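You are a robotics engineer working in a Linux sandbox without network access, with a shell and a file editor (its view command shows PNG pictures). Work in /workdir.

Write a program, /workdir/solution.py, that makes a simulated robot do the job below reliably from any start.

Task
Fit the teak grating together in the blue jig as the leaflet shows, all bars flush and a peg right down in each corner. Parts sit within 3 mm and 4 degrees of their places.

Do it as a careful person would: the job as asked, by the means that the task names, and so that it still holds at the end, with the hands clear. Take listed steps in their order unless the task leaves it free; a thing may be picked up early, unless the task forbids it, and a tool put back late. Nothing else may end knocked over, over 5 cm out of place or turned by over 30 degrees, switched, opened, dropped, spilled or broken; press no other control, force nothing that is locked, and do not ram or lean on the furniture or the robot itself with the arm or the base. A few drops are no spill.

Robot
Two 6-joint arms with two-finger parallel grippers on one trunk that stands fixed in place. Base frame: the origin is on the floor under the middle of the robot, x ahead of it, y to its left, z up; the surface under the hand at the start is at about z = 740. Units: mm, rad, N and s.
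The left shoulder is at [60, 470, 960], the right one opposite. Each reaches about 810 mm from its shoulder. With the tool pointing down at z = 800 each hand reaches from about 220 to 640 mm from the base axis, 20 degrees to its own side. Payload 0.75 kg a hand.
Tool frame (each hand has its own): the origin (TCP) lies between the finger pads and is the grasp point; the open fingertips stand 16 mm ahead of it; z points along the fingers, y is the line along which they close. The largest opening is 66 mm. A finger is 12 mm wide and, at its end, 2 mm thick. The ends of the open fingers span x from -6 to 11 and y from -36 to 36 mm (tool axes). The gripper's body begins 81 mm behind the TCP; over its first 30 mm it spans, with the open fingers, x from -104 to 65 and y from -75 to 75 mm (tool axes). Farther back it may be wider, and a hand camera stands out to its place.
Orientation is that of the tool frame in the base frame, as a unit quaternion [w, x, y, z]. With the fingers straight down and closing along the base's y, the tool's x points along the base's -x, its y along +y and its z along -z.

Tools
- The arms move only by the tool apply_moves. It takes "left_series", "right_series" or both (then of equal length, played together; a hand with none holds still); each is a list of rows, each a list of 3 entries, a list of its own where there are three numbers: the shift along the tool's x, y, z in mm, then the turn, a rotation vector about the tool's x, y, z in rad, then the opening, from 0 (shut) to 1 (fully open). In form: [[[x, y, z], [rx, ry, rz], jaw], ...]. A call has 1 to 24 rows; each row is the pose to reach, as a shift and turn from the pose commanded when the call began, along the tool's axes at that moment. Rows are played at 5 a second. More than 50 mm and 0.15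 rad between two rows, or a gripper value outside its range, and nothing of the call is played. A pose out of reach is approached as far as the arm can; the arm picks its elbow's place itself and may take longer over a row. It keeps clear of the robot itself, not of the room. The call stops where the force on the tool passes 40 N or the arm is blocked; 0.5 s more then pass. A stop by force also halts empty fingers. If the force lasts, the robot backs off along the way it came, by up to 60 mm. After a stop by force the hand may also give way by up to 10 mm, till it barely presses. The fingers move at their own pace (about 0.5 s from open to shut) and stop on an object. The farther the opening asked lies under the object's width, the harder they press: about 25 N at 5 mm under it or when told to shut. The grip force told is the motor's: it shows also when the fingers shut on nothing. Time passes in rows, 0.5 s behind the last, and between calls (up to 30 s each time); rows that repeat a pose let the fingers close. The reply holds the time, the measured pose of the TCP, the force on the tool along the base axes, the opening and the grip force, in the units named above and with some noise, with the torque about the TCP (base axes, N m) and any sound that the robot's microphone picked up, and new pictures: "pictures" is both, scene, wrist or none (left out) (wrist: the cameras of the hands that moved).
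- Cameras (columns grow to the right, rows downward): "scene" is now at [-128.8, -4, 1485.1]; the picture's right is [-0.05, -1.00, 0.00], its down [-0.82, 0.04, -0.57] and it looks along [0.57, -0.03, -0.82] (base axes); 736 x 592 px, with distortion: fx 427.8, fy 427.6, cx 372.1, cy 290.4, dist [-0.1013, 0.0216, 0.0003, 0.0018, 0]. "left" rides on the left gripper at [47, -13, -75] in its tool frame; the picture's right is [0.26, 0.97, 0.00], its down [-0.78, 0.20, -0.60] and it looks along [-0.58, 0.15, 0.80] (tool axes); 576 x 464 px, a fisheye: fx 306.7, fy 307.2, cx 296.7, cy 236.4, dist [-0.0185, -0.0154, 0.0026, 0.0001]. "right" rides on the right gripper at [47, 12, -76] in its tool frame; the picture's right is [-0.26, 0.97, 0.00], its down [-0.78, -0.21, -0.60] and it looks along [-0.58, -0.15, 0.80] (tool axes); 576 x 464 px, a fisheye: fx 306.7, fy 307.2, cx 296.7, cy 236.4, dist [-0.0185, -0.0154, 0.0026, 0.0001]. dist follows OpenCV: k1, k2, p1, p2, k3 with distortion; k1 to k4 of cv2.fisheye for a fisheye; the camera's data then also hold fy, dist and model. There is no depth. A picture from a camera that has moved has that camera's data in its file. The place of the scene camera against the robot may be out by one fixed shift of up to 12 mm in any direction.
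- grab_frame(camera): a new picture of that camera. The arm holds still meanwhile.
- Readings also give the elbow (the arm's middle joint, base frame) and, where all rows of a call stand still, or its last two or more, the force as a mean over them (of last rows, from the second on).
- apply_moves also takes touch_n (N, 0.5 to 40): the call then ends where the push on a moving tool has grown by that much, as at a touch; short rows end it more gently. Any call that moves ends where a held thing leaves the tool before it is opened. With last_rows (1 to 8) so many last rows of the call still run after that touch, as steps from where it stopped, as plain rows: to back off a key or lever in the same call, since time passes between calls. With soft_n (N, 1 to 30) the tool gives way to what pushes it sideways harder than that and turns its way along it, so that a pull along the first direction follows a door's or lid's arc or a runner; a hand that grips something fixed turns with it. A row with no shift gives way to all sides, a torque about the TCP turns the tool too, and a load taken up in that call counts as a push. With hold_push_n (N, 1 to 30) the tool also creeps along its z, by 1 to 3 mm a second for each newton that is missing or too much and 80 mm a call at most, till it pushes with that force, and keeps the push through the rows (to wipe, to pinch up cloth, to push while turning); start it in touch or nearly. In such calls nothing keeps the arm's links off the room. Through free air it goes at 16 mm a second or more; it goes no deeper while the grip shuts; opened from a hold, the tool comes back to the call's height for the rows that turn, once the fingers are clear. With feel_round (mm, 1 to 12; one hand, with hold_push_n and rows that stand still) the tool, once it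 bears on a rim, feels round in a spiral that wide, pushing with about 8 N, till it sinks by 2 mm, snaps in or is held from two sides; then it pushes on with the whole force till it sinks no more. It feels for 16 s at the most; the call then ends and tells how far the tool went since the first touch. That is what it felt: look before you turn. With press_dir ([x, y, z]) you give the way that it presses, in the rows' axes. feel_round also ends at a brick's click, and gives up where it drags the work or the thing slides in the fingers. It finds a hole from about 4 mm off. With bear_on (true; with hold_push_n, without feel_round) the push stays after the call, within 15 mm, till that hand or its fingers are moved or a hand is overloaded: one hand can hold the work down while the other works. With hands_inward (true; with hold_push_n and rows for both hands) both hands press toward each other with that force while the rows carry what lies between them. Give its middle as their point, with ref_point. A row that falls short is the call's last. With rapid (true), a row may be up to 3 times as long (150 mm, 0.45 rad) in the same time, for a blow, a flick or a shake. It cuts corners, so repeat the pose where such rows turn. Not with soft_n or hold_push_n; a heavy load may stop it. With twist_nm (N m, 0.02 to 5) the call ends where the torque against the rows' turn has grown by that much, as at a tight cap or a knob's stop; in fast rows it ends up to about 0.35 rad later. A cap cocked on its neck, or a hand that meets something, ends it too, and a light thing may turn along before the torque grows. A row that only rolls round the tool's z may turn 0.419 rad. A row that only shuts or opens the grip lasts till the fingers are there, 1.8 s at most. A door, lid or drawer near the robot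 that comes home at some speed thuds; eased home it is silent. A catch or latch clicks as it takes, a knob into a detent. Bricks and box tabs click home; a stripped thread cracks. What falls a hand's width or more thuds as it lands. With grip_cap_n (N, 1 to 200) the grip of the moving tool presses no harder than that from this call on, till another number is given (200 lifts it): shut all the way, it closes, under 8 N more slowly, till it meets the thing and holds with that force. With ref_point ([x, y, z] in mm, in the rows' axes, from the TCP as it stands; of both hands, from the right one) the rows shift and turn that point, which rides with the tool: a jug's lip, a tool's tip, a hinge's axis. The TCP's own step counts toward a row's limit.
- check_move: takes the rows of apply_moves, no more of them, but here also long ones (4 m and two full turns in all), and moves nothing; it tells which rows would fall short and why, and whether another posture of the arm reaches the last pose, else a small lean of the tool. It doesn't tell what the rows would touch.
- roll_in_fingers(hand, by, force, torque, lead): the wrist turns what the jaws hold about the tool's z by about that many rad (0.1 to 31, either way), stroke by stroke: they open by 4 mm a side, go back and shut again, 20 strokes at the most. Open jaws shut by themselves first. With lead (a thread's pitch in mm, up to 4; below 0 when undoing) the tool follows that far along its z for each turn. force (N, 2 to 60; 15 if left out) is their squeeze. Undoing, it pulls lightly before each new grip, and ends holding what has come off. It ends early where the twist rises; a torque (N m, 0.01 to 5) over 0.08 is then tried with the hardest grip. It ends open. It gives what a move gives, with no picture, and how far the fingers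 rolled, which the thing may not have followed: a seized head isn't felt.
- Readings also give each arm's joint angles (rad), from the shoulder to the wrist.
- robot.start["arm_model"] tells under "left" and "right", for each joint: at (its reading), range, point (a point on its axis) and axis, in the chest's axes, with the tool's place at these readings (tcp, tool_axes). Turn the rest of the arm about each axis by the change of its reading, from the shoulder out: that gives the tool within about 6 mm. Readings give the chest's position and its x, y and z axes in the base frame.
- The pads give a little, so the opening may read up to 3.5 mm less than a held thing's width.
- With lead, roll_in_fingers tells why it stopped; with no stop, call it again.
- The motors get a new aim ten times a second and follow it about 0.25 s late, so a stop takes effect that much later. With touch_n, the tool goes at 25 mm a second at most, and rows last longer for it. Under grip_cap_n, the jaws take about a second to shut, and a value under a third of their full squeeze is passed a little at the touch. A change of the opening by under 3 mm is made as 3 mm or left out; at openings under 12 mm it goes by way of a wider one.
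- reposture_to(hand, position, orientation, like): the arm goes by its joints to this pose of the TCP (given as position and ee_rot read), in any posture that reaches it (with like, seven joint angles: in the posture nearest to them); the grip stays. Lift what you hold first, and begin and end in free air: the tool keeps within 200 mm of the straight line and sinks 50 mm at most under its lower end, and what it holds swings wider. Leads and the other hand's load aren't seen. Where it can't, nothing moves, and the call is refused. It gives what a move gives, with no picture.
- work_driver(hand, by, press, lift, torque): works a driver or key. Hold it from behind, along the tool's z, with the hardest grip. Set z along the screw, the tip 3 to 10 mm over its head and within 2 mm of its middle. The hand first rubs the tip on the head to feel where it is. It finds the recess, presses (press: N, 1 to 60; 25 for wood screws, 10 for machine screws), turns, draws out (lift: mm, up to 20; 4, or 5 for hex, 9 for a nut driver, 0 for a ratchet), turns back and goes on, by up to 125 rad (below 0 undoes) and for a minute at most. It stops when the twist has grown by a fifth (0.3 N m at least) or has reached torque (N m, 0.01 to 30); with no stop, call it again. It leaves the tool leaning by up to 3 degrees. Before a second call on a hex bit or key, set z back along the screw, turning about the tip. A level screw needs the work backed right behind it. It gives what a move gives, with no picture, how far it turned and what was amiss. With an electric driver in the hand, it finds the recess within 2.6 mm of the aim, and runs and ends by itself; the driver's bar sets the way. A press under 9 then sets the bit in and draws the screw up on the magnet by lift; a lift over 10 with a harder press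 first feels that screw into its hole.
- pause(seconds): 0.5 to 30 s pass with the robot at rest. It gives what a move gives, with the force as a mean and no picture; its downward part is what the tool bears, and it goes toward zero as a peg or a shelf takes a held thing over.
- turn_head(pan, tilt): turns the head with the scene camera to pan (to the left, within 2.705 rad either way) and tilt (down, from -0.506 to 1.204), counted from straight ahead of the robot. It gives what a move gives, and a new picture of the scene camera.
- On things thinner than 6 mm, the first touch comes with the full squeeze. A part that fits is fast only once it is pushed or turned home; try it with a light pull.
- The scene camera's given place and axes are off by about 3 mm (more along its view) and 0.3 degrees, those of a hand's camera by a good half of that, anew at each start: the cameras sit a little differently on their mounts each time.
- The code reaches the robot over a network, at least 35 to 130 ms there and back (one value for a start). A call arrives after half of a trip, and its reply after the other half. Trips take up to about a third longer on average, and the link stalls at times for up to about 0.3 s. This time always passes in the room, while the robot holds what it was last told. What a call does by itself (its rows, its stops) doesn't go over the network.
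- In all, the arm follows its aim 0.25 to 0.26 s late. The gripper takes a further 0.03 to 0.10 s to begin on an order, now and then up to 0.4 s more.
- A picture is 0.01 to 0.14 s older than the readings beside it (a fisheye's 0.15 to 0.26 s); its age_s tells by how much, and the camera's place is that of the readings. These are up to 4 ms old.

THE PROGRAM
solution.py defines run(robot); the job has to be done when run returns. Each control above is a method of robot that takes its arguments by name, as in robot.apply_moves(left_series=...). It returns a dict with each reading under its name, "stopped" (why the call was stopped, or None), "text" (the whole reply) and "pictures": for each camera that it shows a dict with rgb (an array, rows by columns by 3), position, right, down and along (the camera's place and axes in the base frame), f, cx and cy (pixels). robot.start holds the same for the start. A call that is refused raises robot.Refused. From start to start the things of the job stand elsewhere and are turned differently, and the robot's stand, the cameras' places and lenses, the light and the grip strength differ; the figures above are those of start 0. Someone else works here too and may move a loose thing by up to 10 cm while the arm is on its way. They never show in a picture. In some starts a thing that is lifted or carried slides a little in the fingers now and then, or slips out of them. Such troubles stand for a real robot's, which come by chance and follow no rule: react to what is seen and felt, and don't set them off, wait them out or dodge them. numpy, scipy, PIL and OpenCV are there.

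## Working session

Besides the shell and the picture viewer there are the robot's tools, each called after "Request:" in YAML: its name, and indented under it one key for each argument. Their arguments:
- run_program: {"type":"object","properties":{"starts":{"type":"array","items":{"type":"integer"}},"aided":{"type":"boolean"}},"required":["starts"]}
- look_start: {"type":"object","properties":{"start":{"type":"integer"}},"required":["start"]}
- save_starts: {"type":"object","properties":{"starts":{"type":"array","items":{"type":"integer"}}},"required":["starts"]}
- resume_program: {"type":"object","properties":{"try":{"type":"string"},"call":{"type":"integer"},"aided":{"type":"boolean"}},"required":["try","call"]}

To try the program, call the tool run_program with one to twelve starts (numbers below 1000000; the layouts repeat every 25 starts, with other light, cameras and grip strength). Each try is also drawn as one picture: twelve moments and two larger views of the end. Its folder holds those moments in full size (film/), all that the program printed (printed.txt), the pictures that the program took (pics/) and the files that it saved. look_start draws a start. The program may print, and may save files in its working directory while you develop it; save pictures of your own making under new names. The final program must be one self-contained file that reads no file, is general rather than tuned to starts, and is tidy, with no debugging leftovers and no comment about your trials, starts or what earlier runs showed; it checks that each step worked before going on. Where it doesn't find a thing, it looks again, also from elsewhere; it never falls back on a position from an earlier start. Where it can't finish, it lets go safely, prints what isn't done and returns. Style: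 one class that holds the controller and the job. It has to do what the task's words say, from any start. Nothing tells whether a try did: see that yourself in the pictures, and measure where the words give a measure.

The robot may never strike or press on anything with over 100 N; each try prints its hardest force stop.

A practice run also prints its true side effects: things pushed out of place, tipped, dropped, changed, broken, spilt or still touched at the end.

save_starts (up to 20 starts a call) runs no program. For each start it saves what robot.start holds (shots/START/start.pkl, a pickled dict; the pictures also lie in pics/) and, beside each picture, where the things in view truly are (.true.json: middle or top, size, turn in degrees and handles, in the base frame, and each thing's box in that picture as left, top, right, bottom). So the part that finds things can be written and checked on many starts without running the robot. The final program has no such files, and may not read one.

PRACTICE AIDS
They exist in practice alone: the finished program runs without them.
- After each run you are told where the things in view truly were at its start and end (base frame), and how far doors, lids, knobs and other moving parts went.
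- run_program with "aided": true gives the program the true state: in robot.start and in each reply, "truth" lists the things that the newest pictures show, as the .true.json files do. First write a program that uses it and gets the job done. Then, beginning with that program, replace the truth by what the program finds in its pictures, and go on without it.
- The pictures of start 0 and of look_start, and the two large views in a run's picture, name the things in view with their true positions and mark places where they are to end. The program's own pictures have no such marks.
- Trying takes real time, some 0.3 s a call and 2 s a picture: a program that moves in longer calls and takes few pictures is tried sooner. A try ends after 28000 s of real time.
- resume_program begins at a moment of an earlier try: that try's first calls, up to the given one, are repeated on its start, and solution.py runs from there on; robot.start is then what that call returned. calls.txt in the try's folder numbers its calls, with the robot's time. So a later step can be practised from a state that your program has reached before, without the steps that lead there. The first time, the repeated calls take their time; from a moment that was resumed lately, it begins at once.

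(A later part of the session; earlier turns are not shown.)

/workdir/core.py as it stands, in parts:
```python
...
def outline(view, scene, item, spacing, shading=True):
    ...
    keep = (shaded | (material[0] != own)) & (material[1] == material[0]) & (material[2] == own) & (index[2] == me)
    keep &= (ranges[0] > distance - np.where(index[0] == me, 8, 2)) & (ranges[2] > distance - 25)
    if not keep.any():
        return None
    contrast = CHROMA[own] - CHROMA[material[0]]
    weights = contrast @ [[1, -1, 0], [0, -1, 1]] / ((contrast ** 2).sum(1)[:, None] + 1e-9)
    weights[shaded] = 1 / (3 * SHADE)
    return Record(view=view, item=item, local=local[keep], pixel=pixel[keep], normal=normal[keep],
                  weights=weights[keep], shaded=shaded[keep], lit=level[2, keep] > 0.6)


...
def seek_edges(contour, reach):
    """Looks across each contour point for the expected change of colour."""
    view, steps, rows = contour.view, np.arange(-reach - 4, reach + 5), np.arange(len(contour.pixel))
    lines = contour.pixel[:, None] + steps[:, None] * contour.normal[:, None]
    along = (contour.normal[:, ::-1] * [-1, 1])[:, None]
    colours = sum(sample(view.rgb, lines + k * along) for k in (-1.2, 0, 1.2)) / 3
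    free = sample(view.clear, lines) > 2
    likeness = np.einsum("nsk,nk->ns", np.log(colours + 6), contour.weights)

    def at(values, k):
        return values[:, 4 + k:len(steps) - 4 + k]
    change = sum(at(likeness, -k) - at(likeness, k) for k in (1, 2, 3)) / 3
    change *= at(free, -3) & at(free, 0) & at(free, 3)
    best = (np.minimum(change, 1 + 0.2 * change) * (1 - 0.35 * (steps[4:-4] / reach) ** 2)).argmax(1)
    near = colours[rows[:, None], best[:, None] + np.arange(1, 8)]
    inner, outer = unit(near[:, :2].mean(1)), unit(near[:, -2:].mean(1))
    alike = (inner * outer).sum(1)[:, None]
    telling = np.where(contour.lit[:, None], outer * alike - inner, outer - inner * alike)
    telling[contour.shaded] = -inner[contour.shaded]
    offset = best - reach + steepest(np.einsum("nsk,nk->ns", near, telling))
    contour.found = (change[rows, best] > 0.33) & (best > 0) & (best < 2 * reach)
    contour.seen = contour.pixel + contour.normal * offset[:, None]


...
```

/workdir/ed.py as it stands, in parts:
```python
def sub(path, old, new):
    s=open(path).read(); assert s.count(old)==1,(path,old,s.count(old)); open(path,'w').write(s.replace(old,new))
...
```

```bash
cd /workdir && cat src/d_search.py src/a_geom.py
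```

```text
# ---------------------------------------------------------------------------- searching the table

CELL = 2.0
GRID_START = np.array([150.0, -760.0])
GRID = np.stack(np.meshgrid(np.arange(400), np.arange(760), indexing="ij"), -1) * CELL + GRID_START


def from_above(view, image, z):
    """The image laid onto the table's grid at height z; rows run along x, columns along y."""
    return sample(image, project(view, np.dstack([GRID, np.broadcast_to(z, GRID.shape[:2])])))


def likeness(view, material):
    """Per pixel 0 for the pale table and 1 for the material, whatever the colour cast."""
    colours = chroma(cv2.GaussianBlur(view.rgb, (0, 0), 0.6))
    bright = view.rgb[..., 1] > np.percentile(view.rgb[..., 1], 75)
    contrast = CHROMA[material] - CHROMA[PALE]
    share = (colours - np.median(colours[bright], axis=0)) @ contrast / (contrast @ contrast)
    return np.where(view.clear > 1, share, 0).astype(np.float32)


def find_jig(view):
    blue = (from_above(view, likeness(view, BLUE), TABLE + PLATE) > 0.55).astype(np.uint8)
    blue = cv2.morphologyEx(blue, cv2.MORPH_OPEN, np.ones((3, 3), np.uint8))
    _, labels, stats, _ = cv2.connectedComponentsWithStats(blue)
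    for label in 1 + np.argsort(-stats[1:, cv2.CC_STAT_AREA])[:3]:
        centre, size, angle = cv2.minAreaRect(GRID[labels == label].astype(np.float32))
        yaw = np.radians(angle + 90 * (size[0] < size[1])) % np.pi
        jig = thing("jig", shift(*centre, TABLE) @ turn(2, yaw))
        fit([view], [jig], [jig], [resting(jig, 20, 0.1)], (8, 5, 3, 3))
        if jig.met > 30 and agreement(jig) > 0.5:
            return jig
    return None


def find_leaflet(view, jig):
    """A box that fills the room of the white leaflet, which leans back behind the jig."""
    offset = GRID - jig.pose[:2, 3]
    white = from_above(view, likeness(view, BLUE), TABLE) > 0.2
    white &= (offset[..., 0] > 135) & (abs(offset[..., 1]) < 450)
    white = cv2.morphologyEx(white.astype(np.uint8), cv2.MORPH_OPEN, np.ones((5, 5), np.uint8))
    count, labels, stats, _ = cv2.connectedComponentsWithStats(white)
    if count < 2 or stats[1:, cv2.CC_STAT_AREA].max() < 3000:
        return shift(*jig.pose[:3, 3] + [140, 0, 0]) @ turn(1, 0.5) @ shift(100, 0, 120), np.array([100, 260, 220])
    white = labels == 1 + stats[1:, cv2.CC_STAT_AREA].argmax()
    columns = np.flatnonzero(white.any(0))
    front = GRID[white.argmax(0)[columns], columns]
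    slope = np.median(front[20:, 0] - front[:-20, 0]) / (20 * CELL)
    depth = front[:, 0] - slope * front[:, 1]
    ends = front[abs(depth - np.median(depth)) < 12][[0, -1]]
    face = shift(*ends.mean(0), TABLE) @ turn(2, -np.arctan(slope)) @ turn(1, 0.5)
    return face @ shift(100, 0, 120), np.array([100, np.linalg.norm(ends[1] - ends[0]) / 2 + 15, 220])


def oblongs(evidence, sizes, turns, least):
    """Places where an oblong of one of the sizes stands out: score, size and pose, best first."""
    side, found = int(np.hypot(*evidence.shape)), []
    for yaw in np.arange(turns) * np.pi / turns:
        # The map is turned so that an oblong of this heading runs along its columns.
        axes = turn(2, yaw)[:2, :2]
        origin = np.array(evidence.shape) / 2 - axes @ [side / 2, side / 2]
        turned = cv2.warpAffine(evidence, np.c_[axes[::-1, ::-1], origin[::-1]], (side, side),
                                flags=cv2.INTER_LINEAR | cv2.WARP_INVERSE_MAP)
        for size in sizes:
            length, width = (int(extent / CELL) | 1 for extent in size)
            strip, cap = (cv2.blur(np.maximum(turned, 0), shape) for shape in ((3, length), (width, 3)))
            rim = sum(np.roll(strip, s * (width // 2 + 4), 1) + np.roll(cap, s * (length // 2 + 4), 0)
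                      for s in (-1, 1))
            score = cv2.blur(turned, (width, length)) - 0.35 * rim
            peaks = (score > least) & (score == cv2.dilate(score, np.ones((11, 7), np.uint8)))
            found += [(score[tuple(cell)], size,
                       shift(*GRID_START + CELL * (origin + axes @ cell)) @ turn(2, yaw))
                      for cell in np.argwhere(peaks)]
    return sorted(found, key=lambda match: -match[0])


def surface(known, points):
    """Height of the table, or of the known things on it, at the points (x, y)."""
    eye, flat = np.array([500, 0, 1e6]), points.reshape(-1, 2)
    directions = unit(np.c_[flat, np.full(len(flat), TABLE)] - eye)
    heights = eye[2] + cast(known, eye, directions)[0] * directions[:, 2]
    return np.maximum(heights, TABLE).reshape(points.shape[:-1])


def settled(kind, place, known):
    """The plane on which a bar would come to rest if let down at that place."""
    reach, slopes = MODELS[kind].half[0] - 3, np.linspace(-0.4, 0.4, 81)
    along = np.linspace(-reach, reach, 61)
    heights = surface(known, place[:2, 3] + along[:, None] * place[:2, 0])
    middles = (heights - slopes[:, None] * along).max(1)
    return shift(z=middles.min()) @ place @ turn(1, -np.arctan(slopes[middles.argmin()]))


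def overlaps(item, others):
    """Whether much of the item's long axis runs through the others."""
    axis = np.eye(3)[item.model.half.argmax()] * (item.model.half - 4)
    spine = carry(item.pose, np.linspace(-1, 1, 31)[:, None] * axis)
    return np.mean(gaps(spine, boxes_of(others), -np.inf) < 1) > 0.3


def teak_marks(view, known):
    """Per pixel: how surely it shows no teak, and how surely teak of no known thing."""
    teak = np.clip(2.5 * (likeness(view, TEAK) - 0.15), 0, 1)
    pixels = np.indices(teak.shape)[::-1].reshape(2, -1).T.astype(float)
    expected = (cast(known, view.pose[:3, 3], rays(view, pixels))[1] == TEAK).reshape(teak.shape)
    expected = cv2.dilate(expected.astype(np.uint8), np.ones((7, 7) if view.fisheye else (3, 3)))
    return np.dstack([(1 - teak) * (view.clear > 2), teak * (1 - expected)]).astype(np.float32)


def fit_bar(views, kinds, place, known):
    """The bar, of whichever kind and on whichever face, that best fits at about that place."""
    guesses, several = [], len(views) > 1
    level, tilting = [6, 6, 0, 0, 0, 0.04], [6, 6, 5, 0.25, 0.05, 0.04]
    trials = [(level, 0, 0, 0)] + [(tilting, 0, sink, cant) for sink in (0, 8) for cant in (0, 0.5)]
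    trials += [(tilting, slide, 0, 0) for slide in (-14, 14, -28, 28)]
    for spread, slide, sink, cant in trials if several else trials[:1]:
        plane = shift(z=-sink) @ settled(kinds[0], place @ shift(slide), known)
        for kind, roll in product(kinds, cant + np.arange(4 if several else 1)):
            bar = thing(kind, lying(kind, plane, roll))
            free = freedom(bar, spread, bar.pose @ turn(0, -roll * np.pi / 2))
            guesses.append(refine(views, known, free, COARSE[1:] if several else (4, 3, 3)))
        if max(map(agreement, guesses)) > 0.82 or max(bar.met for bar in guesses) < 30:
            break
    return max(guesses, key=agreement)


def find_bars(views, kinds, known):
    """Finds bars of these kinds, best match first.

    One view serves for bars upright on the table; several also tell how they lie, and on what.
    """
    marks, layers, floor = [teak_marks(view, known) for view in views], [], surface(known, GRID)
    several = len(views) > 1
    for z in TABLE + np.arange(7, 57 if several else 15, 7):
        none, new = np.max([from_above(view, mark, z) for view, mark in zip(views, marks)], 0).transpose(2, 0, 1)
        none = np.maximum(none, z < floor)
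        layers.append((1 - none) * new - 0.3 * several * none)
    teak = np.minimum(layers[1:], layers[:-1]).max(0)
    if several:
        teak *= np.min([np.linalg.norm(GRID - view.pose[:2, 3], axis=2) for view in views], axis=0) < 340
    bars, left, failures = [], list(kinds), []
    for _, (length, _), place in oblongs(teak, {(2 * MODELS[kind].half[0], 22) for kind in kinds}, 60,
                                         0.12 if several else 0.25):
        wanted = [kind for kind in sorted(set(left)) if 2 * MODELS[kind].half[0] == length]
        middle = place[:2, 3] + np.linspace(-80, 80, 9)[:, None] * place[:2, 0]
        fresh = len(failures) < 8 and all(abs(middle - other).max() > 9 for other in failures)
        if wanted and fresh and np.mean(surface(bars, middle) > TABLE + 1) < 0.3:
            bar = fit_bar(views, wanted, place, known + bars)
            if bar.met > 20 * len(views) and agreement(bar) > 0.55 + 0.1 * several and not overlaps(bar, known + bars):
                bars.append(bar)
                left.remove(bar.kind)
            else:
                failures.append(middle)
    return bars


def oak_marks(view):
    """Per pixel up to 1 where a small thing is yellower than its surroundings, but not teak."""
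    oak, teak = likeness(view, OAK), likeness(view, TEAK)
    reddish = cv2.dilate((teak > 0.15 + 0.42 * np.maximum(oak, 0)).astype(np.uint8), np.ones((3, 3)))
    ground = cv2.medianBlur((np.clip(oak + 1, 0.9, 2) * 120).astype(np.uint8), 61) / 120 - 1
    return (np.clip(2.5 * (oak - np.minimum(ground, 0.4)), 0, 1) * (1 - reddish)).astype(np.float32)


def peg_guesses(views, floor):
    """Poses of pegs that might stand or lie on the floor, from where the views agree on oak."""
    levels = []
    for z in (floor + height for height in (PEG_RADIUS, PEG_LENGTH / 2, PEG_LENGTH - 4)):
        total, weights = 0, 0.02
        for view in views:
            seen = from_above(view, np.dstack([oak_marks(view), (view.clear > 2).astype(np.float32)]), z)
            offset = np.linalg.norm(GRID - view.pose[:2, 3], axis=2)
            weight = seen[..., 1] * (150 / np.hypot(offset, view.pose[2, 3] - z)) ** 2
            total, weights = total + weight * np.sqrt(seen[..., 0]), weights + weight
        levels.append(((total / weights) ** 2).astype(np.float32))
    return ([place @ shift(z=PEG_LENGTH / 2) for _, _, place
             in oblongs(np.minimum(levels[1], levels[2]), [(6, 6)], 1, 0.3)[:8]]
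            + [place @ shift(z=PEG_RADIUS) @ turn(1, np.pi / 2) for _, _, place
               in oblongs(levels[0], [(26, 6)], 18, 0.3)[:12]])


def find_pegs(views, known):
    """Finds pegs on the table, in the rack or on the known things, best match first."""
    poses = [shift(z=TABLE) @ pose for pose in peg_guesses(views, TABLE)]
    poses += [shift(z=floor) @ pose for pose in peg_guesses(views, surface(known, GRID))
              for floor in surface(known, pose[None, :2, 3]) if floor > TABLE + 1]
    guesses, pegs = [thing("peg", pose) for pose in poses], []
    for peg in guesses:
        nearest = sorted(views, key=lambda view: np.linalg.norm(view.pose[:3, 3] - peg.pose[:3, 3]))
        refine(nearest[:4], known, resting(peg, 2.5, 0.1), (5, 3, 3))
    for peg in sorted(guesses, key=agreement, reverse=True):
        if agreement(peg) > 0.4 and not overlaps(peg, [k for k in known if k.kind != "jig"] + pegs):
            pegs.append(peg)
    return pegs


# ---------------------------------------------------------------------------- keeping clear


def boxes_of(items):
    """Pose and half size of a box round each solid of the items."""
    boxes = []
    for item in items:
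        if item.kind == "peg":
            boxes.append((item.pose, item.model.half))
        else:
            boxes += [(item.pose @ shift(*(low + high) / 2), (high - low) / 2)
                      for low, high in item.model.slabs]
    return boxes


def gaps(points, boxes, floor=TABLE):
    """Distance of each point from the nearest box or the floor; negative inside."""
    nearest = points[:, 2] - floor
    middle = points.mean(0)
    extent = np.linalg.norm(points - middle, axis=1).max() + 40
    for pose, half in boxes:
        if (abs((middle - pose[:3, 3]) @ pose[:3, :3]) - half).max() < extent:
            nearest = np.minimum(nearest, (abs((points - pose[:3, 3]) @ pose[:3, :3]) - half).max(1))
    return nearest


def cage(low, high, spacing):
    """Points on the surface of a box."""
    ticks = [np.linspace(a, b, int(np.ceil((b - a) / spacing)) + 1) for a, b in zip(low, high)]
    points = np.array(list(product(*ticks)))
    return points[((points == low) | (points == high)).any(1)]


HAND_BODY = np.concatenate([cage((-30, -75, -105), (30, 75, -80), 15),
                            cage((30, -25, -98), (66, 25, -70), 12),
                            cage((-105, -22, -140), (-50, 22, -103), 20),
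                            cage((-40, -40, -230), (40, 40, -105), 40)])
ROBOT_BODY = [(shift(0, 0, 700), np.array([178, 640, 150]))]
ROBOT_BODY += [(shift(*shoulder(side)), np.array([90, 90, 110])) for side in (1, -1)]


def finger_points(opening):
    """Points on both fingers, in the tool frame."""
    return np.array([[x, s * (opening / 2 + y), FINGER_TIP - t]
                     for t in (0, 4, 8, 13, 19, 26, 34, 43, 52, 62, 72, 85) for s in (-1, 1)
                     for x in np.linspace(-1.5 - 0.4 * t, 8.5 + 0.25 * t, 2 + t // 14)
                     for y in (0, min(2.1 + 0.43 * t, 28))])


def stance(side, pose):
    """A pose as the wrist's bearing, range and height, and the hand's yaw, pitch and lean."""
    wrist = pose[:3, 3] - HAND * pose[:3, 2] - shoulder(side)
    yaw, lean, pitch = Rotation.from_matrix((pose @ hand_down(0))[:3, :3]).as_euler("ZXY")
    yaw = (yaw - heading(wrist) + np.pi) % (2 * np.pi) - np.pi
    return np.array([heading(wrist), np.hypot(*wrist[:2]), wrist[2], yaw, -pitch, lean])


def from_stance(side, bearing, distance, height, yaw, pitch, lean):
    wrist = shoulder(side) + [distance * np.cos(bearing), distance * np.sin(bearing), height]
    return shift(*wrist) @ hand_down(bearing + yaw, pitch, lean) @ shift(z=HAND)


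def route(side, start, goal, rise, retreat, lead):
    """Poses from start to goal that keep a load level, arched up and toward the shoulder.

    lead is the share of the way that is covered while the hand rises, and while it sinks.
    """
    first, last, arch = stance(side, start), stance(side, goal), np.array([0, -retreat, rise, 0, 0, 0])
    corners = [first, first + lead * (last - first) + arch, last - lead * (last - first) + arch, last]
    poses = []
    for a, b in zip(corners, corners[1:]):
        length = np.linalg.norm(from_stance(side, *b)[:3, 3] - from_stance(side, *a)[:3, 3])
        bearing, _, _, yaw, pitch, lean = b - a
        count = int(max(length / 28, (abs(bearing + yaw) + np.hypot(pitch, lean)) / 0.085, abs(yaw) / 0.12)) + 1
        poses += [from_stance(side, *point) for point in np.linspace(a, b, count + 1)[1:]]
    return poses


"""Fits the teak grating together in its jig.

Every part is found by fitting a model of its outline to the pictures. The arms are first
calibrated against the jig; each part is then picked, measured in the hand, steered over its
place, lowered, and checked before the next one is fetched.
Units are mm and rad; poses are 4 x 4 matrices in the base frame.
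"""
from itertools import product
from types import SimpleNamespace as Record

import cv2
import numpy as np
from scipy.spatial.transform import Rotation

# ---------------------------------------------------------------------------- poses


def shift(x=0.0, y=0.0, z=0.0):
    pose = np.eye(4)
    pose[:3, 3] = x, y, z
    return pose


def turn(axis, angle):
    """Rotation about the x (0), y (1) or z (2) axis."""
    pose, a, b = np.eye(4), (axis + 1) % 3, (axis + 2) % 3
    pose[a, a] = pose[b, b] = np.cos(angle)
    pose[b, a], pose[a, b] = np.sin(angle), -np.sin(angle)
    return pose


def from_twist(twist):
    """Pose from a shift followed by a rotation vector."""
    pose = shift(*twist[:3])
    pose[:3, :3] = cv2.Rodrigues(np.array(twist[3:], float))[0]
    return pose


def to_twist(pose):
    return np.r_[pose[:3, 3], Rotation.from_matrix(pose[:3, :3]).as_rotvec()]


def inverse(pose):
    result = np.eye(4)
    result[:3, :3] = pose[:3, :3].T
    result[:3, 3] = -pose[:3, 3] @ pose[:3, :3]
    return result


def carry(pose, points):
    return points @ pose[:3, :3].T + pose[:3, 3]


def difference(pose, reference):
    """Shift and turn, along the base axes, that take the reference to the pose."""
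    rotation = Rotation.from_matrix(pose[:3, :3] @ reference[:3, :3].T)
    return np.r_[pose[:3, 3] - reference[:3, 3], rotation.as_rotvec()]


def heading(vector):
    return np.arctan2(vector[1], vector[0])


def unit(vectors):
    return vectors / np.maximum(np.linalg.norm(vectors, axis=-1, keepdims=True), 1e-9)


def hand_down(yaw, pitch=0.0, lean=0.0):
    """Fingers down, hand camera looking along yaw, the fingers pitched forward."""
    return turn(2, yaw) @ turn(0, lean) @ turn(1, np.pi - pitch)


# ---------------------------------------------------------------------------- the arms

UPPER_ARM, ELBOW_OFFSET, FOREARM, HAND = 300.0, 60.0, 300.0, 199.8
JOINT_LOW = np.array([-3.0, -1.7, 0.36, -3.0, 0.12, -3.02])
JOINT_HIGH = np.array([3.0, 1.215, 2.9, 3.0, 2.17, 3.02])
CAMERA_MOUNT = {"left": (47.1, -12.55, -74.95, -0.5433, -0.4186, 1.2640),
                "right": (47.25, 12.65, -74.75, -0.4478, -0.5822, 1.7592)}
FULL_OPENING, FINGER_TIP = 66.0, 17.6
# Errors of an arm: joint offsets, sag of three joints, place of its base, place of its tool.
CALIBRATION_SPREAD = np.r_[[0.04] * 6, [0.015] * 3, [7.0] * 3, [0.006] * 3, [0.6] * 3, [0.003] * 3]


def shoulder(side):
    """side is 1 for the left arm and -1 for the right one."""
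    return np.array([60.0, 470.0 * side, 960.0])


def forward(side, q):
    """Tool pose at the six joint angles."""
    pose = shift(*shoulder(side)) @ turn(2, -side * q[0]) @ turn(1, q[1])
    pose = pose @ shift(ELBOW_OFFSET, 0, UPPER_ARM) @ turn(1, q[2]) @ shift(z=FOREARM)
    return pose @ turn(2, -side * q[3]) @ turn(1, q[4]) @ turn(2, -side * q[5]) @ shift(z=HAND)


def backward(side, pose):
    """Joint angles for a tool pose. Beyond reach the elbow angle falls below its limit."""
    wrist = pose[:3, 3] - HAND * pose[:3, 2] - shoulder(side)
    upper, skew = np.hypot(UPPER_ARM, ELBOW_OFFSET), np.arctan2(ELBOW_OFFSET, UPPER_ARM)
    cosine = (wrist @ wrist - upper ** 2 - FOREARM ** 2) / (2 * upper * FOREARM)
    bend = np.arccos(np.clip(cosine, -1, 1))
    slope = np.arctan2(np.hypot(wrist[0], wrist[1]), wrist[2])
    lift = slope - np.arctan2(FOREARM * np.sin(bend), upper + FOREARM * np.cos(bend)) - skew
    rest = (turn(2, heading(wrist)) @ turn(1, lift + bend + skew))[:3, :3].T @ pose[:3, :3]
    return np.array([-side * heading(wrist), lift, bend + skew, -side * heading(rest[:, 2]),
                     np.arccos(np.clip(rest[2, 2], -1, 1)),
                     -side * np.arctan2(rest[2, 1], -rest[2, 0])])


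def gravity_loads(q):
    """The load of the arm's weight on shoulder, elbow and wrist, each about 1 at its most."""
    upper, fore = np.sin(q[1] + 0.2), np.sin(q[1] + q[2])
    hand = np.sin(q[1] + q[2] + q[4] * np.cos(q[3]))
    return np.array([0.55 * upper + 0.35 * fore + 0.1 * hand, 0.75 * fore + 0.25 * hand, hand])


def joint_errors(q, errors):
    """How far the true joint angles lie from their readings."""
    sag = errors[6:9] * gravity_loads(q)
    return errors[:6] + [0, sag[0], sag[1], 0, sag[2], 0]


def friction_lag(q):
    """Command less reading of each joint while it moves in the negative and positive sense."""
    upper, elbow, _ = gravity_loads(q)
    return np.array([[-2, -4 - 50 * upper, -4 - 6 * elbow, -4, -6, -4],
                     [2, 2 - 11 * upper, 1, 4, 4, 4]]) / 1000


def resting_lag(q):
    """The command less reading that leaves the joints where they are."""
    return friction_lag(q).mean(0)


def base_error(side, errors):
    return shift(*shoulder(side)) @ from_twist(errors[9:15]) @ shift(*-shoulder(side))


def true_forward(side, q, errors):
    return (base_error(side, errors) @ forward(side, q + joint_errors(q, errors))
            @ from_twist(errors[15:]))


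def true_backward(side, pose, errors):
    q = backward(side, inverse(base_error(side, errors)) @ pose @ inverse(from_twist(errors[15:])))
    return q - joint_errors(q - joint_errors(q, errors), errors)


def slack(q):
    """Distance of the joints from their nearest limit."""
    return min((q - JOINT_LOW).min(), (JOINT_HIGH - q).min())


def jacobian(function, x, step=1e-5):
    """Derivative of a pose-valued function."""
    here = function(x)
    return np.array([difference(function(x + d), here) for d in step * np.eye(len(x))]).T / step
```

```bash
cd /workdir && cat build.py devlib.py devrun.py devstress.py ed.py lg.sh t29.py; sed -n 330,342p src/f_job.py
```

```text
import sys,glob
core=''.join(open(f).read() for f in sorted(glob.glob('src/[a-z]_*.py')))
open('core.py','w').write(core)
open('solution.py','w').write(core+''.join('\n\n'+open(f).read() for f in sys.argv[1:]))
import pickle
np.set_printoptions(linewidth=200,suppress=True,precision=1)
LOG=open('log.txt','w')
def log(*a): print(*a,file=LOG,flush=True)
def tw(t): return np.r_[t[:3],np.degrees(t[3:])]
def overlay(view,scene,items,name=None):
    im=cv2.resize(view.rgb[...,::-1].astype(np.uint8),None,fx=1.5,fy=1.5,interpolation=cv2.INTER_CUBIC)
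    for it in items:
        c=outline(view,scene,it,4)
        if c is None: continue
        seek_edges(c,3); off=((c.seen-c.pixel)*c.normal).sum(1)
        for u,o,k in zip(c.pixel,off,c.found):
            cv2.circle(im,tuple((((u+.5)*1.5-.5)*16).astype(int).tolist()),16,(0,255,0) if k and abs(o)<.8 else (0,255,255) if k else (0,0,255),-1,cv2.LINE_AA,4)
    im=cv2.rotate(im,cv2.ROTATE_180) if view.fisheye else im
    if name: cv2.putText(im,name,(5,20),0,.7,(0,255,255),2); cv2.imwrite(name+'.jpg',im)
    return im
MAXT=8
class Dev(GratingJob):
    n=0; stops=0; troubles=0; calls=0; phase=''; cur=None; ms=[]; nr=0; legs=0; seats=0; events=[]
    def read(s,reply):
        s.calls+=1; super().read(reply)
        if reply['stopped']:
            s.stops+='left the tool' not in reply['stopped']
            log('   !!STOP',reply['stopped'][:70],reply['time_s'],'call',s.calls-1)
        if s.stops>5: raise SystemExit
    def look(s,arm,*a,**k):
        c0=s.tool(arm); g0=arm.held and arm.grip; v=super().look(arm,*a,**k); s.n+=1; name=f'l{s.n:03d}'
        overlay(v,s.scene(),[i for i in s.scene() if np.linalg.norm(i.pose[:3,3]-v.pose[:3,3])<380],name)
        p=s.cur.part if s.cur else None
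        log('     ',name,f"t{s.reply['time_s']:.0f}",'cam',tw(difference(s.tool(arm),c0)),f'jig {s.jig.met}/{s.jig.in_sight}',p and f'part {p.met}/{p.in_sight}',tw(to_twist(inverse(TIP)@arm.grip@inverse(g0)@TIP)) if arm.held else '')
        return v
    def aim(s,arm,goal,points,height,tol,*a):
        s.ms=[]; super().aim(arm,goal,points,height,tol,*a); s.miss(arm,goal,points)
        log('      aim',tol,np.array(s.ms),'h',round((carry(s.tool(arm),points)-carry(goal,points))[:,2].mean(),1))
    def miss(s,*a):
        m=super().miss(*a); s.ms.append(m); return m
    def seat(s,*a):
        s.seats+=1; return super().seat(*a)
    def take(s,plan):
        s.legs+=1; s.cur=plan; h=inverse(plan.hold.face)@plan.hold.pose@TIP; w=s.approach(plan.arm,plan.hold,plan.part,plan.part.pose,plan.hold.leans)
        log('TAKE',len(s.fitted),plan.part.kind,plan.part.pose[:3,3],'roll',roll_of(plan.part),plan.arm.name,'final' if plan.final else 'STAGE' if plan.release is plan.rest else 'TIP','cost',round(plan.cost,1),'at',h[:3,3],'pitch',round(np.arctan2(h[0,2]+h[1,2],-h[2,2]),2),'w',plan.hold.width,'lean',round((plan.part.pose@w.tool)[2,1],2),'call',s.calls-1,f"t{s.reply['time_s']:.0f}")
        super().take(plan); log('  took opening',plan.arm.opening,tw(to_twist(inverse(TIP)@plan.arm.grip@plan.hold.pose@TIP)))
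    def bring(s,*a):
        try: super().bring(*a)
        except RuntimeError as e:
            log('TROUBLE',e,'at',s.cur.part.pose[:3,3],'call',s.calls-1); s.troubles+=1
            if s.troubles>MAXT: raise SystemExit
            raise
    def truth(s,kind,point):
        T=[t for t in s.reply.get('truth',[]) if kind.split()[-1] in t['name'] and np.linalg.norm(np.array(t['centre'][:2])-point[:2])<200 and not any(np.linalg.norm(f.pose[:3,3]-t['centre'])<16 for f in s.fitted)]
        return [(t['centre'],t['yaw'],t['tilt']) for t in T]
    def look_round(s,arm,point,angles):
        if len(angles)==2: return super().look_round(arm,point,angles)
        s.nr+=1; s.sr+=1
        if s.sr>5: raise SystemExit
        V=super().look_round(arm,point,angles); log('ROUND',s.nr,np.array(point),s.truth(s.skind,np.array(point)))
        pickle.dump(dict(views=[{**vars(v),'rgb':v.rgb.astype(np.uint8),'clear':v.clear.astype(np.float16)} for v in V],known=[(i.kind,i.pose) for i in s.scene()],kind=s.skind),open(f'round{s.nr}.pkl','wb')); return V
    def search(s,kind,place):
        s.skind=kind; s.sr=0; log('SEARCH',kind,s.last_seen,'missing',s.missing(kind)); F=super().search(kind,place)
        log('FOUND',[(p.pose[:3,3].round(),p.pose[2,:3].round(2),f'{p.met}/{p.in_sight}') for p in F]); return F
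    def drag(s,plan,part):
        s.cur=Record(part=part); log('DRAG',part.kind,part.pose[:3,3],plan.arm.name,plan.step,'pitch',round(np.arccos(-plan.pose[2,2]),2),'cost',round(plan.cost,1),'call',s.calls-1); super().drag(plan,part)
    def show_load(s,arm):
        log('SHOW'); super().show_load(arm)
    def note(s,tag,a,place,part=None):
        pose=s.tool(a)@a.grip if a.held else part.pose; e=ends((a.held or part).kind); o=unit((place[:3,3]-shoulder(a.side))*[1,1,0]); B=np.array([o,[-o[1],o[0],0],[0,0,1]])
        log('   ',tag,((carry(pose,e)-carry(place,e))@B.T).ravel(),'F',(B@s.reply[a.name+'_force']).round(),*([f'{part.met}/{part.in_sight} dist {distance_from(part,place):.1f}'] if part else []))
def run(robot):
    J=Dev(robot)
    try: J.run()
    except SystemExit: print('gave up')
    finally: print('legs',J.legs,'seats',J.seats,'troubles',J.troubles,'fitted',len(J.fitted))
MAXT=30
class Stress(Dev):
    hit=-1; mode=None; P=(0.25,0.15,0.15)
    def take(s,plan):
        super().take(plan); s.mode=None; arm=plan.arm
        if s.hit==len(s.fitted): return
        s.mode=s.rng.choice(['lift','way','place',''],p=[*s.P,1-sum(s.P)])
        if s.mode=='lift':
            part=arm.held; a0=s.rng.uniform(.6,.95)*s.rng.choice([-1,1])*(0.3 if part.kind=='peg' else 1)
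            for a in (a0,-a0,a0*.7,-a0*.7,0):
                pose=shift(z=5)@part.pose@turn(0,a)@inverse(arm.grip)
                if np.isfinite(s.strain(arm,pose,s.obstacles(part),[66])[0]): break
            t=s.tool(arm); s.follow(arm,[s.joints_for(arm,t@from_twist(to_twist(inverse(t)@pose)*k/8)) for k in range(1,9)]); s.drop(arm,f'lift {a:.1f}')
    def drop(s,arm,why):
        s.hit=len(s.fitted); s.mode=None; log('DROP',why,arm.held.pose[:3,3]); arm.held=None
        s.set_jaw(arm,min(66,arm.opening+16)); s.set_jaw(arm,0); raise RuntimeError('dropped')
    def follow(s,arm,path,*a,**how):
        if arm.held and s.mode in('way','place') and len(path)>5:
            n=len(path) if s.mode=='place' else max(1,int(len(path)*s.rng.uniform(.3,.95)))
            super().follow(arm,path[:n]); s.drop(arm,s.mode)
        return super().follow(arm,path,*a,**how)
def run(robot):
    J=Stress(robot); J.rng=np.random.default_rng(int(robot.start['pictures']['scene']['rgb'].sum())+SEED)
    try: J.run()
    except SystemExit: print('gave up')
    finally: print('legs',J.legs,'seats',J.seats,'troubles',J.troubles,'fitted',len(J.fitted))
SEED=0
def sub(path, old, new):
    s=open(path).read(); assert s.count(old)==1,(path,old,s.count(old)); open(path,'w').write(s.replace(old,new))
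def between(path, a, b, new):
    s=open(path).read(); assert s.count(a)==1,(a,s.count(a)); i=s.index(a); j=s.index(b,i); open(path,'w').write(s[:i]+new+s[j:])
A='src/a_geom.py'; B='src/b_parts.py'; C='src/c_vision.py'; F='src/f_job.py'; D='src/d_search.py'; G='src/d_zgrips.py'; E='src/e_arm.py'
grep -h "TAKE\|TROUBLE\|FOUND\|ROUND\|DROP\|DRAG\|SHOW\|left \[\|left  \[\|STOP" runs/$1/log.txt | sed -e 's/array//g; s/  */ /g; s/\[ /[/g; s/\. / /g; s/\.,/,/g; s/\.\]/]/g; s/\.0\b//g; s/ F \[[^]]*\]//; s/long frame rail/LR/; s/short frame rail/SR/; s/long bearer/LB/; s/cross slat/CS/' | cut -c1-${2:-190}
from t28 import *
v,tool,part=setup('028_start50',358,'right','cross slat',50,.45); p0=part.pose
part.pose=tool@TIP@shift(-8,0,-2)@turn(1,0.05)@inverse(tool@TIP)@p0
free=freedom(part,GRIP_SPREAD,tool@TIP)
for reach in COARSE:
    c=outline(v,[part],part,6,reach<=12); seek_edges(c,reach); off=((c.seen-c.pixel)*c.normal).sum(1)
    for name,m in (('near',c.local[:,0]<-95.9),('far',c.local[:,0]>95.9),('teeth',(abs(c.local[:,0])<95.9)&(c.local[:,2]<1))):
        print(reach,name,np.where(c.found,off,99)[m].round().astype(int)[:24])
    free.twist=to_twist(inverse(free.frame)@part.pose@inverse(free.start)@free.frame)
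    fit([v],[part],[part],[free],(reach,))
    print(to_twist(shift(45)@inverse(p0)@part.pose@shift(-45))*[1,1,1,57,57,57])

    def take(self, plan):
        """Picks the part up and measures how it sits in the hand."""
        arm, part, hold = plan.arm, plan.part, plan.hold
        way, tips = self.approach(arm, hold, part, part.pose, hold.leans), TIP[None, :3, 3]
        arm.jaw = FULL_OPENING
        self.travel(arm, shift(z=50) @ part.pose @ way.tool, picture=True)
        self.look(arm)
        self.check_seen(part)
        arm.jaw = way.opening
        self.glide(arm, shift(z=20) @ part.pose @ way.tool, picture=True)
        self.look(arm, FINE)
        self.check_seen(part)
```

```bash
cd /workdir && cat t28.py; cat t18.py; cat t24.py; sed -n 255,266p src/f_job.py; ls runs | tail -12
```

```text
from t23 import *
from t24 import overlay
import time
def setup(run,n,name,kind,offset,pitch):
    first=pic(f'runs/{run}/pics/000_{name}.png') if glob.glob(f'runs/{run}/pics/000_{name}.png') else None
    mount=fit_mount(first,from_twist(CAMERA_MOUNT[name]),65.9)[0]
    v=make_view(pic(f'runs/{run}/pics/{n}_{name}.png')); tool=v.pose@inverse(mount)
    hold=shift(10*pitch-offset,0,.5+1.5*pitch)@hand_down(0,pitch)@inverse(TIP)
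    return v,tool,thing(kind,tool@inverse(hold))
if __name__=='__main__':
    fs=sorted(glob.glob('runs/028_start50/pics/*_right.png'))
    for f in fs[-75:]:
        p=pic(f)
        if abs(p['position'][1]+470)<60 and p['position'][0]<500: print(f,p['position'])
from core import *
import pickle,sys
from mont import mont
def load(f):
    D=pickle.load(open(f,'rb'))
    V=[Record(**{**v,'rgb':v['rgb'].astype(np.float32),'clear':v['clear'].astype(np.float32)}) for v in D['views']]
    return V,[thing(k,p) for k,p in D['known']],D['kind']
if __name__=='__main__':
    V,K,kind=load(sys.argv[1])
    mont([v.rgb[...,::-1].astype(np.uint8) for v in V],'v/m1.jpg',2,1.2,True)
from t18 import *
import core
np.set_printoptions(linewidth=200,suppress=True,precision=1)
src=open('devlib.py').read(); exec(src[src.index('def overlay'):src.index('    return im')+14])
if __name__=='__main__':
    V,K,kind=load(sys.argv[1]); jig=K[0]
    x,y,z,yaw=map(float,sys.argv[2:6])
    part=thing(kind,jig.pose@shift(x,y,z)@turn(2,np.radians(yaw)))
    ims=[overlay(v,K+[part],[part]) for v in V]
    mont(ims,'v/m1.jpg',2,0.9)
        return Record(cost=total.min(), part=part, arm=holds[option][0], hold=holds[option][1],
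                      release=places[goal][0], rest=places[goal][1], final=goal == 0)

    def plan_drag(self, part):
        """Arm, tool pose and step that best slide the part to a nearer and roomier spot.

        The pads are pressed on it; a hand pitched too far for that hooks over its far edge.
        """
        boxes, half, options = self.obstacles(part), part.model.half, []
        skin = carry(part.pose, cage(-half, half, 10))
        skin[:, 2] = np.maximum(skin[:, 2], skin[:, 2].min() + 4)
        top = part.pose[:3, 3] + [0, 0, abs(part.pose[2, :3]) @ np.where(half < 20, half, 0)]
025_start4
026_start25
026_start26
026_start33
026_start34
027_start0
028_start50
028_start51
028_start52
028_start53
028_start54
028_start55
```

```bash
cd /workdir && cp -r src src_028.bak && python - <<'EOF'
from ed import *
sub(C,"""                  weights=weights[keep], shaded=shaded[keep], lit=level[2, keep] > 0.6)""",
"""                  weights=weights[keep], shaded=shaded[keep], lit=level[2, keep] > 0.6,
                  under_hand=distance[keep] < 130)""")
sub(C,"""    change *= at(free, -3) & at(free, 0) & at(free, 3)
""","""    change *= at(free, -3) & at(free, 0) & at(free, 3)
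    either = contour.shaded & contour.under_hand  # in the hand's shadow a top may be the darker face
    change[either] = abs(change[either])
""")
sub(C,"""    telling[contour.shaded] = -inner[contour.shaded]
""","""    telling[contour.shaded] = (near[:, -1] - near[:, 0])[contour.shaded]
""")
EOF
python build.py devlib.py devrun.py; cat t23.py | head -20; grep -n "SHOW\|l[0-9][0-9][0-9]" runs/028_start50/log.txt | tail -75 | cut -c1-170 | head -50
```

```text
from core import *
import json,sys,glob
from PIL import Image
from mont import mont
np.set_printoptions(linewidth=200,suppress=True,precision=1)
def pic(f):
    J=json.load(open(f[:-4]+'.json')); J=J.get('camera',J) if isinstance(J.get('camera'),dict) else J; J['rgb']=np.array(Image.open(f).convert('RGB')); return J
def draw(v,box):
    im=v.rgb[...,::-1].astype(np.uint8).copy(); pose,half=box
    for u in project(v,carry(pose,cage(-half,half,14))[cage(-half,half,14)[:,0]==-half[0]]): cv2.circle(im,tuple(u.round().astype(int).tolist()),1,(0,0,255),-1)
    return im
if __name__=='__main__':
  ims=[]
  for r in sys.argv[1:]:
    f=sorted(glob.glob(f'runs/{r}/pics/*_scene.png'))[1]; v=make_view(pic(f)); j=find_jig(v); box=find_leaflet(v,j)
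    foot=box[0]@shift(-100,0,-120); print(r,j.pose[:2,3],foot[:3,3],np.degrees(heading(foot[:,0])).round(),box[1]); ims.append(draw(v,box)[20:330,130:600])
  mont(ims,'v/m1.jpg',2,1.5)
173:SHOW
174:      l074 t555 cam [-0.8  0.8 -0.   0.1  0.1  0.1] jig 38/97 part 403/465 [ 3.4 -0.2 -1.1 -0.  -0.8 -0.3]
175:      l075 t562 cam [2.2 1.4 0.7 0.1 0.  0.2] jig 33/88 part 280/321 [ 1.1  0.1 -0.8  0.2  0.7  0.1]
177:      l076 t564 cam [-0.  -0.2  0.2  0.1  0.1 -0.1] jig 46/95 part 248/284 [-0.1  0.  -0.1  0.   0.1  0. ]
183:      l077 t575 cam [ 0.  -0.3  0.2 -0.   0.2 -0. ] jig 35/87 part 205/210 [-0.1 -0.2  0.5 -0.   0.3  0.1]
185:      l078 t588 cam [ 2.2  0.9  0.9  0.3 -0.   0.1] jig 125/139 part 80/82 
186:      l079 t595 cam [ 3.   1.4  1.1  0.1  0.2 -0. ] jig 293/303 part 111/112 
189:      l080 t603 cam [-0.4  0.2 -0.7  0.2  0.3  0. ] jig 293/303 part 358/360 
190:      l081 t605 cam [-0.5  0.2 -0.1  0.1  0.3  0. ] jig 293/303 part 438/462 
192:      l082 t612 cam [0. 0. 0. 0. 0. 0.] jig 293/303 part 418/466 [-0.2  0.1  0.   0.7 -0.4  0.3]
194:      l083 t619 cam [ 1.8  1.1  0.7  0.   0.  -0. ] jig 145/154 part 273/305 [ 0.5  0.1 -0.7  0.2  0.8  0.1]
196:      l084 t621 cam [ 0.4 -0.   0.2  0.1  0.1 -0. ] jig 119/122 part 233/251 [-0.   0.  -0.1  0.   0.  -0. ]
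202:      l085 t628 cam [-0.2 -0.4  0.6  0.   0.3  0.1] jig 97/114 part 205/208 [ 0.  -0.   0.3  0.   0.5  0. ]
204:      l086 t640 cam [ 2.5  1.   0.6  0.3  0.2 -0. ] jig 124/178 part 88/89 
205:      l087 t647 cam [3.5 1.6 1.8 0.2 0.3 0. ] jig 271/278 part 130/136 
208:      l088 t653 cam [-0.6 -0.2  0.4  0.  -0.2  0. ] jig 65/71 part 346/350 
209:      l089 t655 cam [-0.3 -0.   0.2  0.  -0.2  0. ] jig 68/81 part 426/430 
211:      l090 t662 cam [-0.7  0.2  0.8 -0.   0.1  0.1] jig 69/73 part 455/456 [-0.3 -0.   0.2  0.7 -0.2  0.3]
213:      l091 t668 cam [ 2.6  0.7  0.6  0.   0.1 -0.1] jig 150/168 part 291/307 [ 0.3  0.2 -0.7  0.2  0.3  0.1]
215:      l092 t670 cam [-0.2  0.   0.1 -0.   0.2 -0. ] jig 161/177 part 234/237 [-0.1  0.  -0.2  0.   0.1 -0. ]
217:      l093 t677 cam [-0.   0.2  0.  -0.   0.1 -0. ] jig 182/193 part 179/180 [-0.1  0.  -0.1  0.   0.1 -0. ]
223:      l094 t684 cam [-0.   0.1  0.3 -0.1  0.1 -0.1] jig 151/157 part 174/174 [-0.   0.1  0.1  0.1  0.7  0.1]
225:      l095 t695 cam [ 0.6  1.1  0.4  0.1  0.  -0. ] jig 258/272 part 90/90 
226:      l096 t703 cam [ 2.3  0.8  0.9  0.2 -0.   0. ] jig 216/225 part 141/143 
229:      l097 t710 cam [ 0.5  0.8 -0.1  0.1  0.1  0. ] jig 0/0 part 310/322 
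230:      l098 t712 cam [ 0.1  0.1  0.3  0.   0.  -0. ] jig 0/0 part 418/437 
232:      l099 t719 cam [0. 0. 0. 0. 0. 0.] jig 0/0 part 438/478 [-1.5 -0.1 -1.8  0.4 -0.6  0.1]
234:      l100 t724 cam [ 0.5 -0.4 -0.1  0.2  0.2  0.1] jig 103/132 part 307/363 [-2.4  0.3  0.2  0.2  0.9  0.3]
236:      l101 t726 cam [0.  0.  0.4 0.  0.1 0. ] jig 69/131 part 266/299 [-0.2  0.  -0.   0.   0.1  0. ]
241:      l102 t731 cam [-0.5  0.2  0.3  0.  -0.1  0.1] jig 117/135 part 210/235 [-0.8  0.3 -0.7  0.1  1.6 -0.1]
244:      l103 t736 cam [ 0.  -0.  -0.2  0.   0.  -0.1] jig 102/115 part 263/292 [-0.1 -0.   0.2  0.  -0.1  0.1]
249:      l104 t742 cam [-0.4 -0.2  0.2 -0.  -0.   0.1] jig 102/137 part 194/223 [-1.4 -0.   0.2  0.1  1.9  0.3]
251:SHOW
252:      l105 t749 cam [0. 0. 0. 0. 0. 0.] jig 102/137 part 322/485 [ 1.3 -0.3  0.3 -0.1 -1.4 -0.3]
253:      l106 t755 cam [0.1 0.  0.3 0.1 0.1 0.1] jig 94/146 part 296/336 [-1.1 -0.1  0.9  0.2  0.9  0.2]
255:      l107 t757 cam [-0.1 -0.1  0.   0.1  0.1  0. ] jig 96/110 part 279/308 [-0.2  0.  -0.1  0.   0.1 -0. ]
260:      l108 t764 cam [-0.4 -0.2  0.1  0.   0.1  0.1] jig 96/144 part 170/205 [-0.2  0.2 -0.8  0.1  1.7 -0. ]
263:      l109 t768 cam [ 0.4  0.1 -0.2 -0.  -0.   0. ] jig 91/109 part 291/324 [ 0.1 -0.   0.3 -0.  -0.1  0. ]
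268:      l110 t778 cam [-0.5 -0.2  0.2 -0.  -0.  -0.2] jig 97/141 part 152/191 [ 0.5 -0.  -1.  -0.   1.7 -0. ]
271:      l111 t781 cam [ 0.5 -0.1 -0.3  0.1 -0.  -0. ] jig 86/111 part 258/292 [ 0.2 -0.   0.4  0.1 -0.3  0.1]
276:      l112 t786 cam [-0.5 -0.   0.4 -0.   0.1  0.1] jig 124/145 part 136/175 [ 0.8 -0.1 -0.7 -0.   1.8 -0. ]
278:SHOW
279:      l113 t794 cam [0. 0. 0. 0. 0. 0.] jig 124/145 part 384/439 [ 2.9 -0.2 -1.3 -0.1 -1.2 -0.4]
280:      l114 t799 cam [ 0.1 -0.   0.1  0.1  0.3  0.1] jig 71/92 part 288/344 [-0.6 -0.1  0.7  0.1  0.7  0.2]
282:      l115 t801 cam [-0.2 -0.  -0.1  0.1  0.1 -0. ] jig 87/110 part 231/281 [-0.1  0.  -0.   0.   0.1  0. ]
287:      l116 t808 cam [ 0.4 -0.4  0.2  0.1 -0.   0. ] jig 52/120 part 164/211 [-0.6  0.4 -1.7  0.   0.4 -0.2]
290:      l117 t812 cam [ 0.1  0.3 -0.  -0.1 -0.1  0.1] jig 17/98 part 202/274 [ 0.2 -0.1  0.3  0.   0.3  0.1]
295:      l118 t817 cam [-0.7 -0.1  0.5  0.   0.1 -0.1] jig 96/127 part 111/143 [ 0.6 -0.3 -0.1 -0.1  0.2  0.1]
298:      l119 t822 cam [ 0.5  0.2 -0.4  0.1 -0.   0.1] jig 14/81 part 222/287 [ 0.1 -0.   0.3  0.  -0.2  0.1]
303:      l120 t832 cam [ 0.1 -0.4  0.1 -0.1 -0.  -0. ] jig 18/78 part 282/400 [-2.1  0.6 -3.2  0.  -7.1 -0.3]
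```

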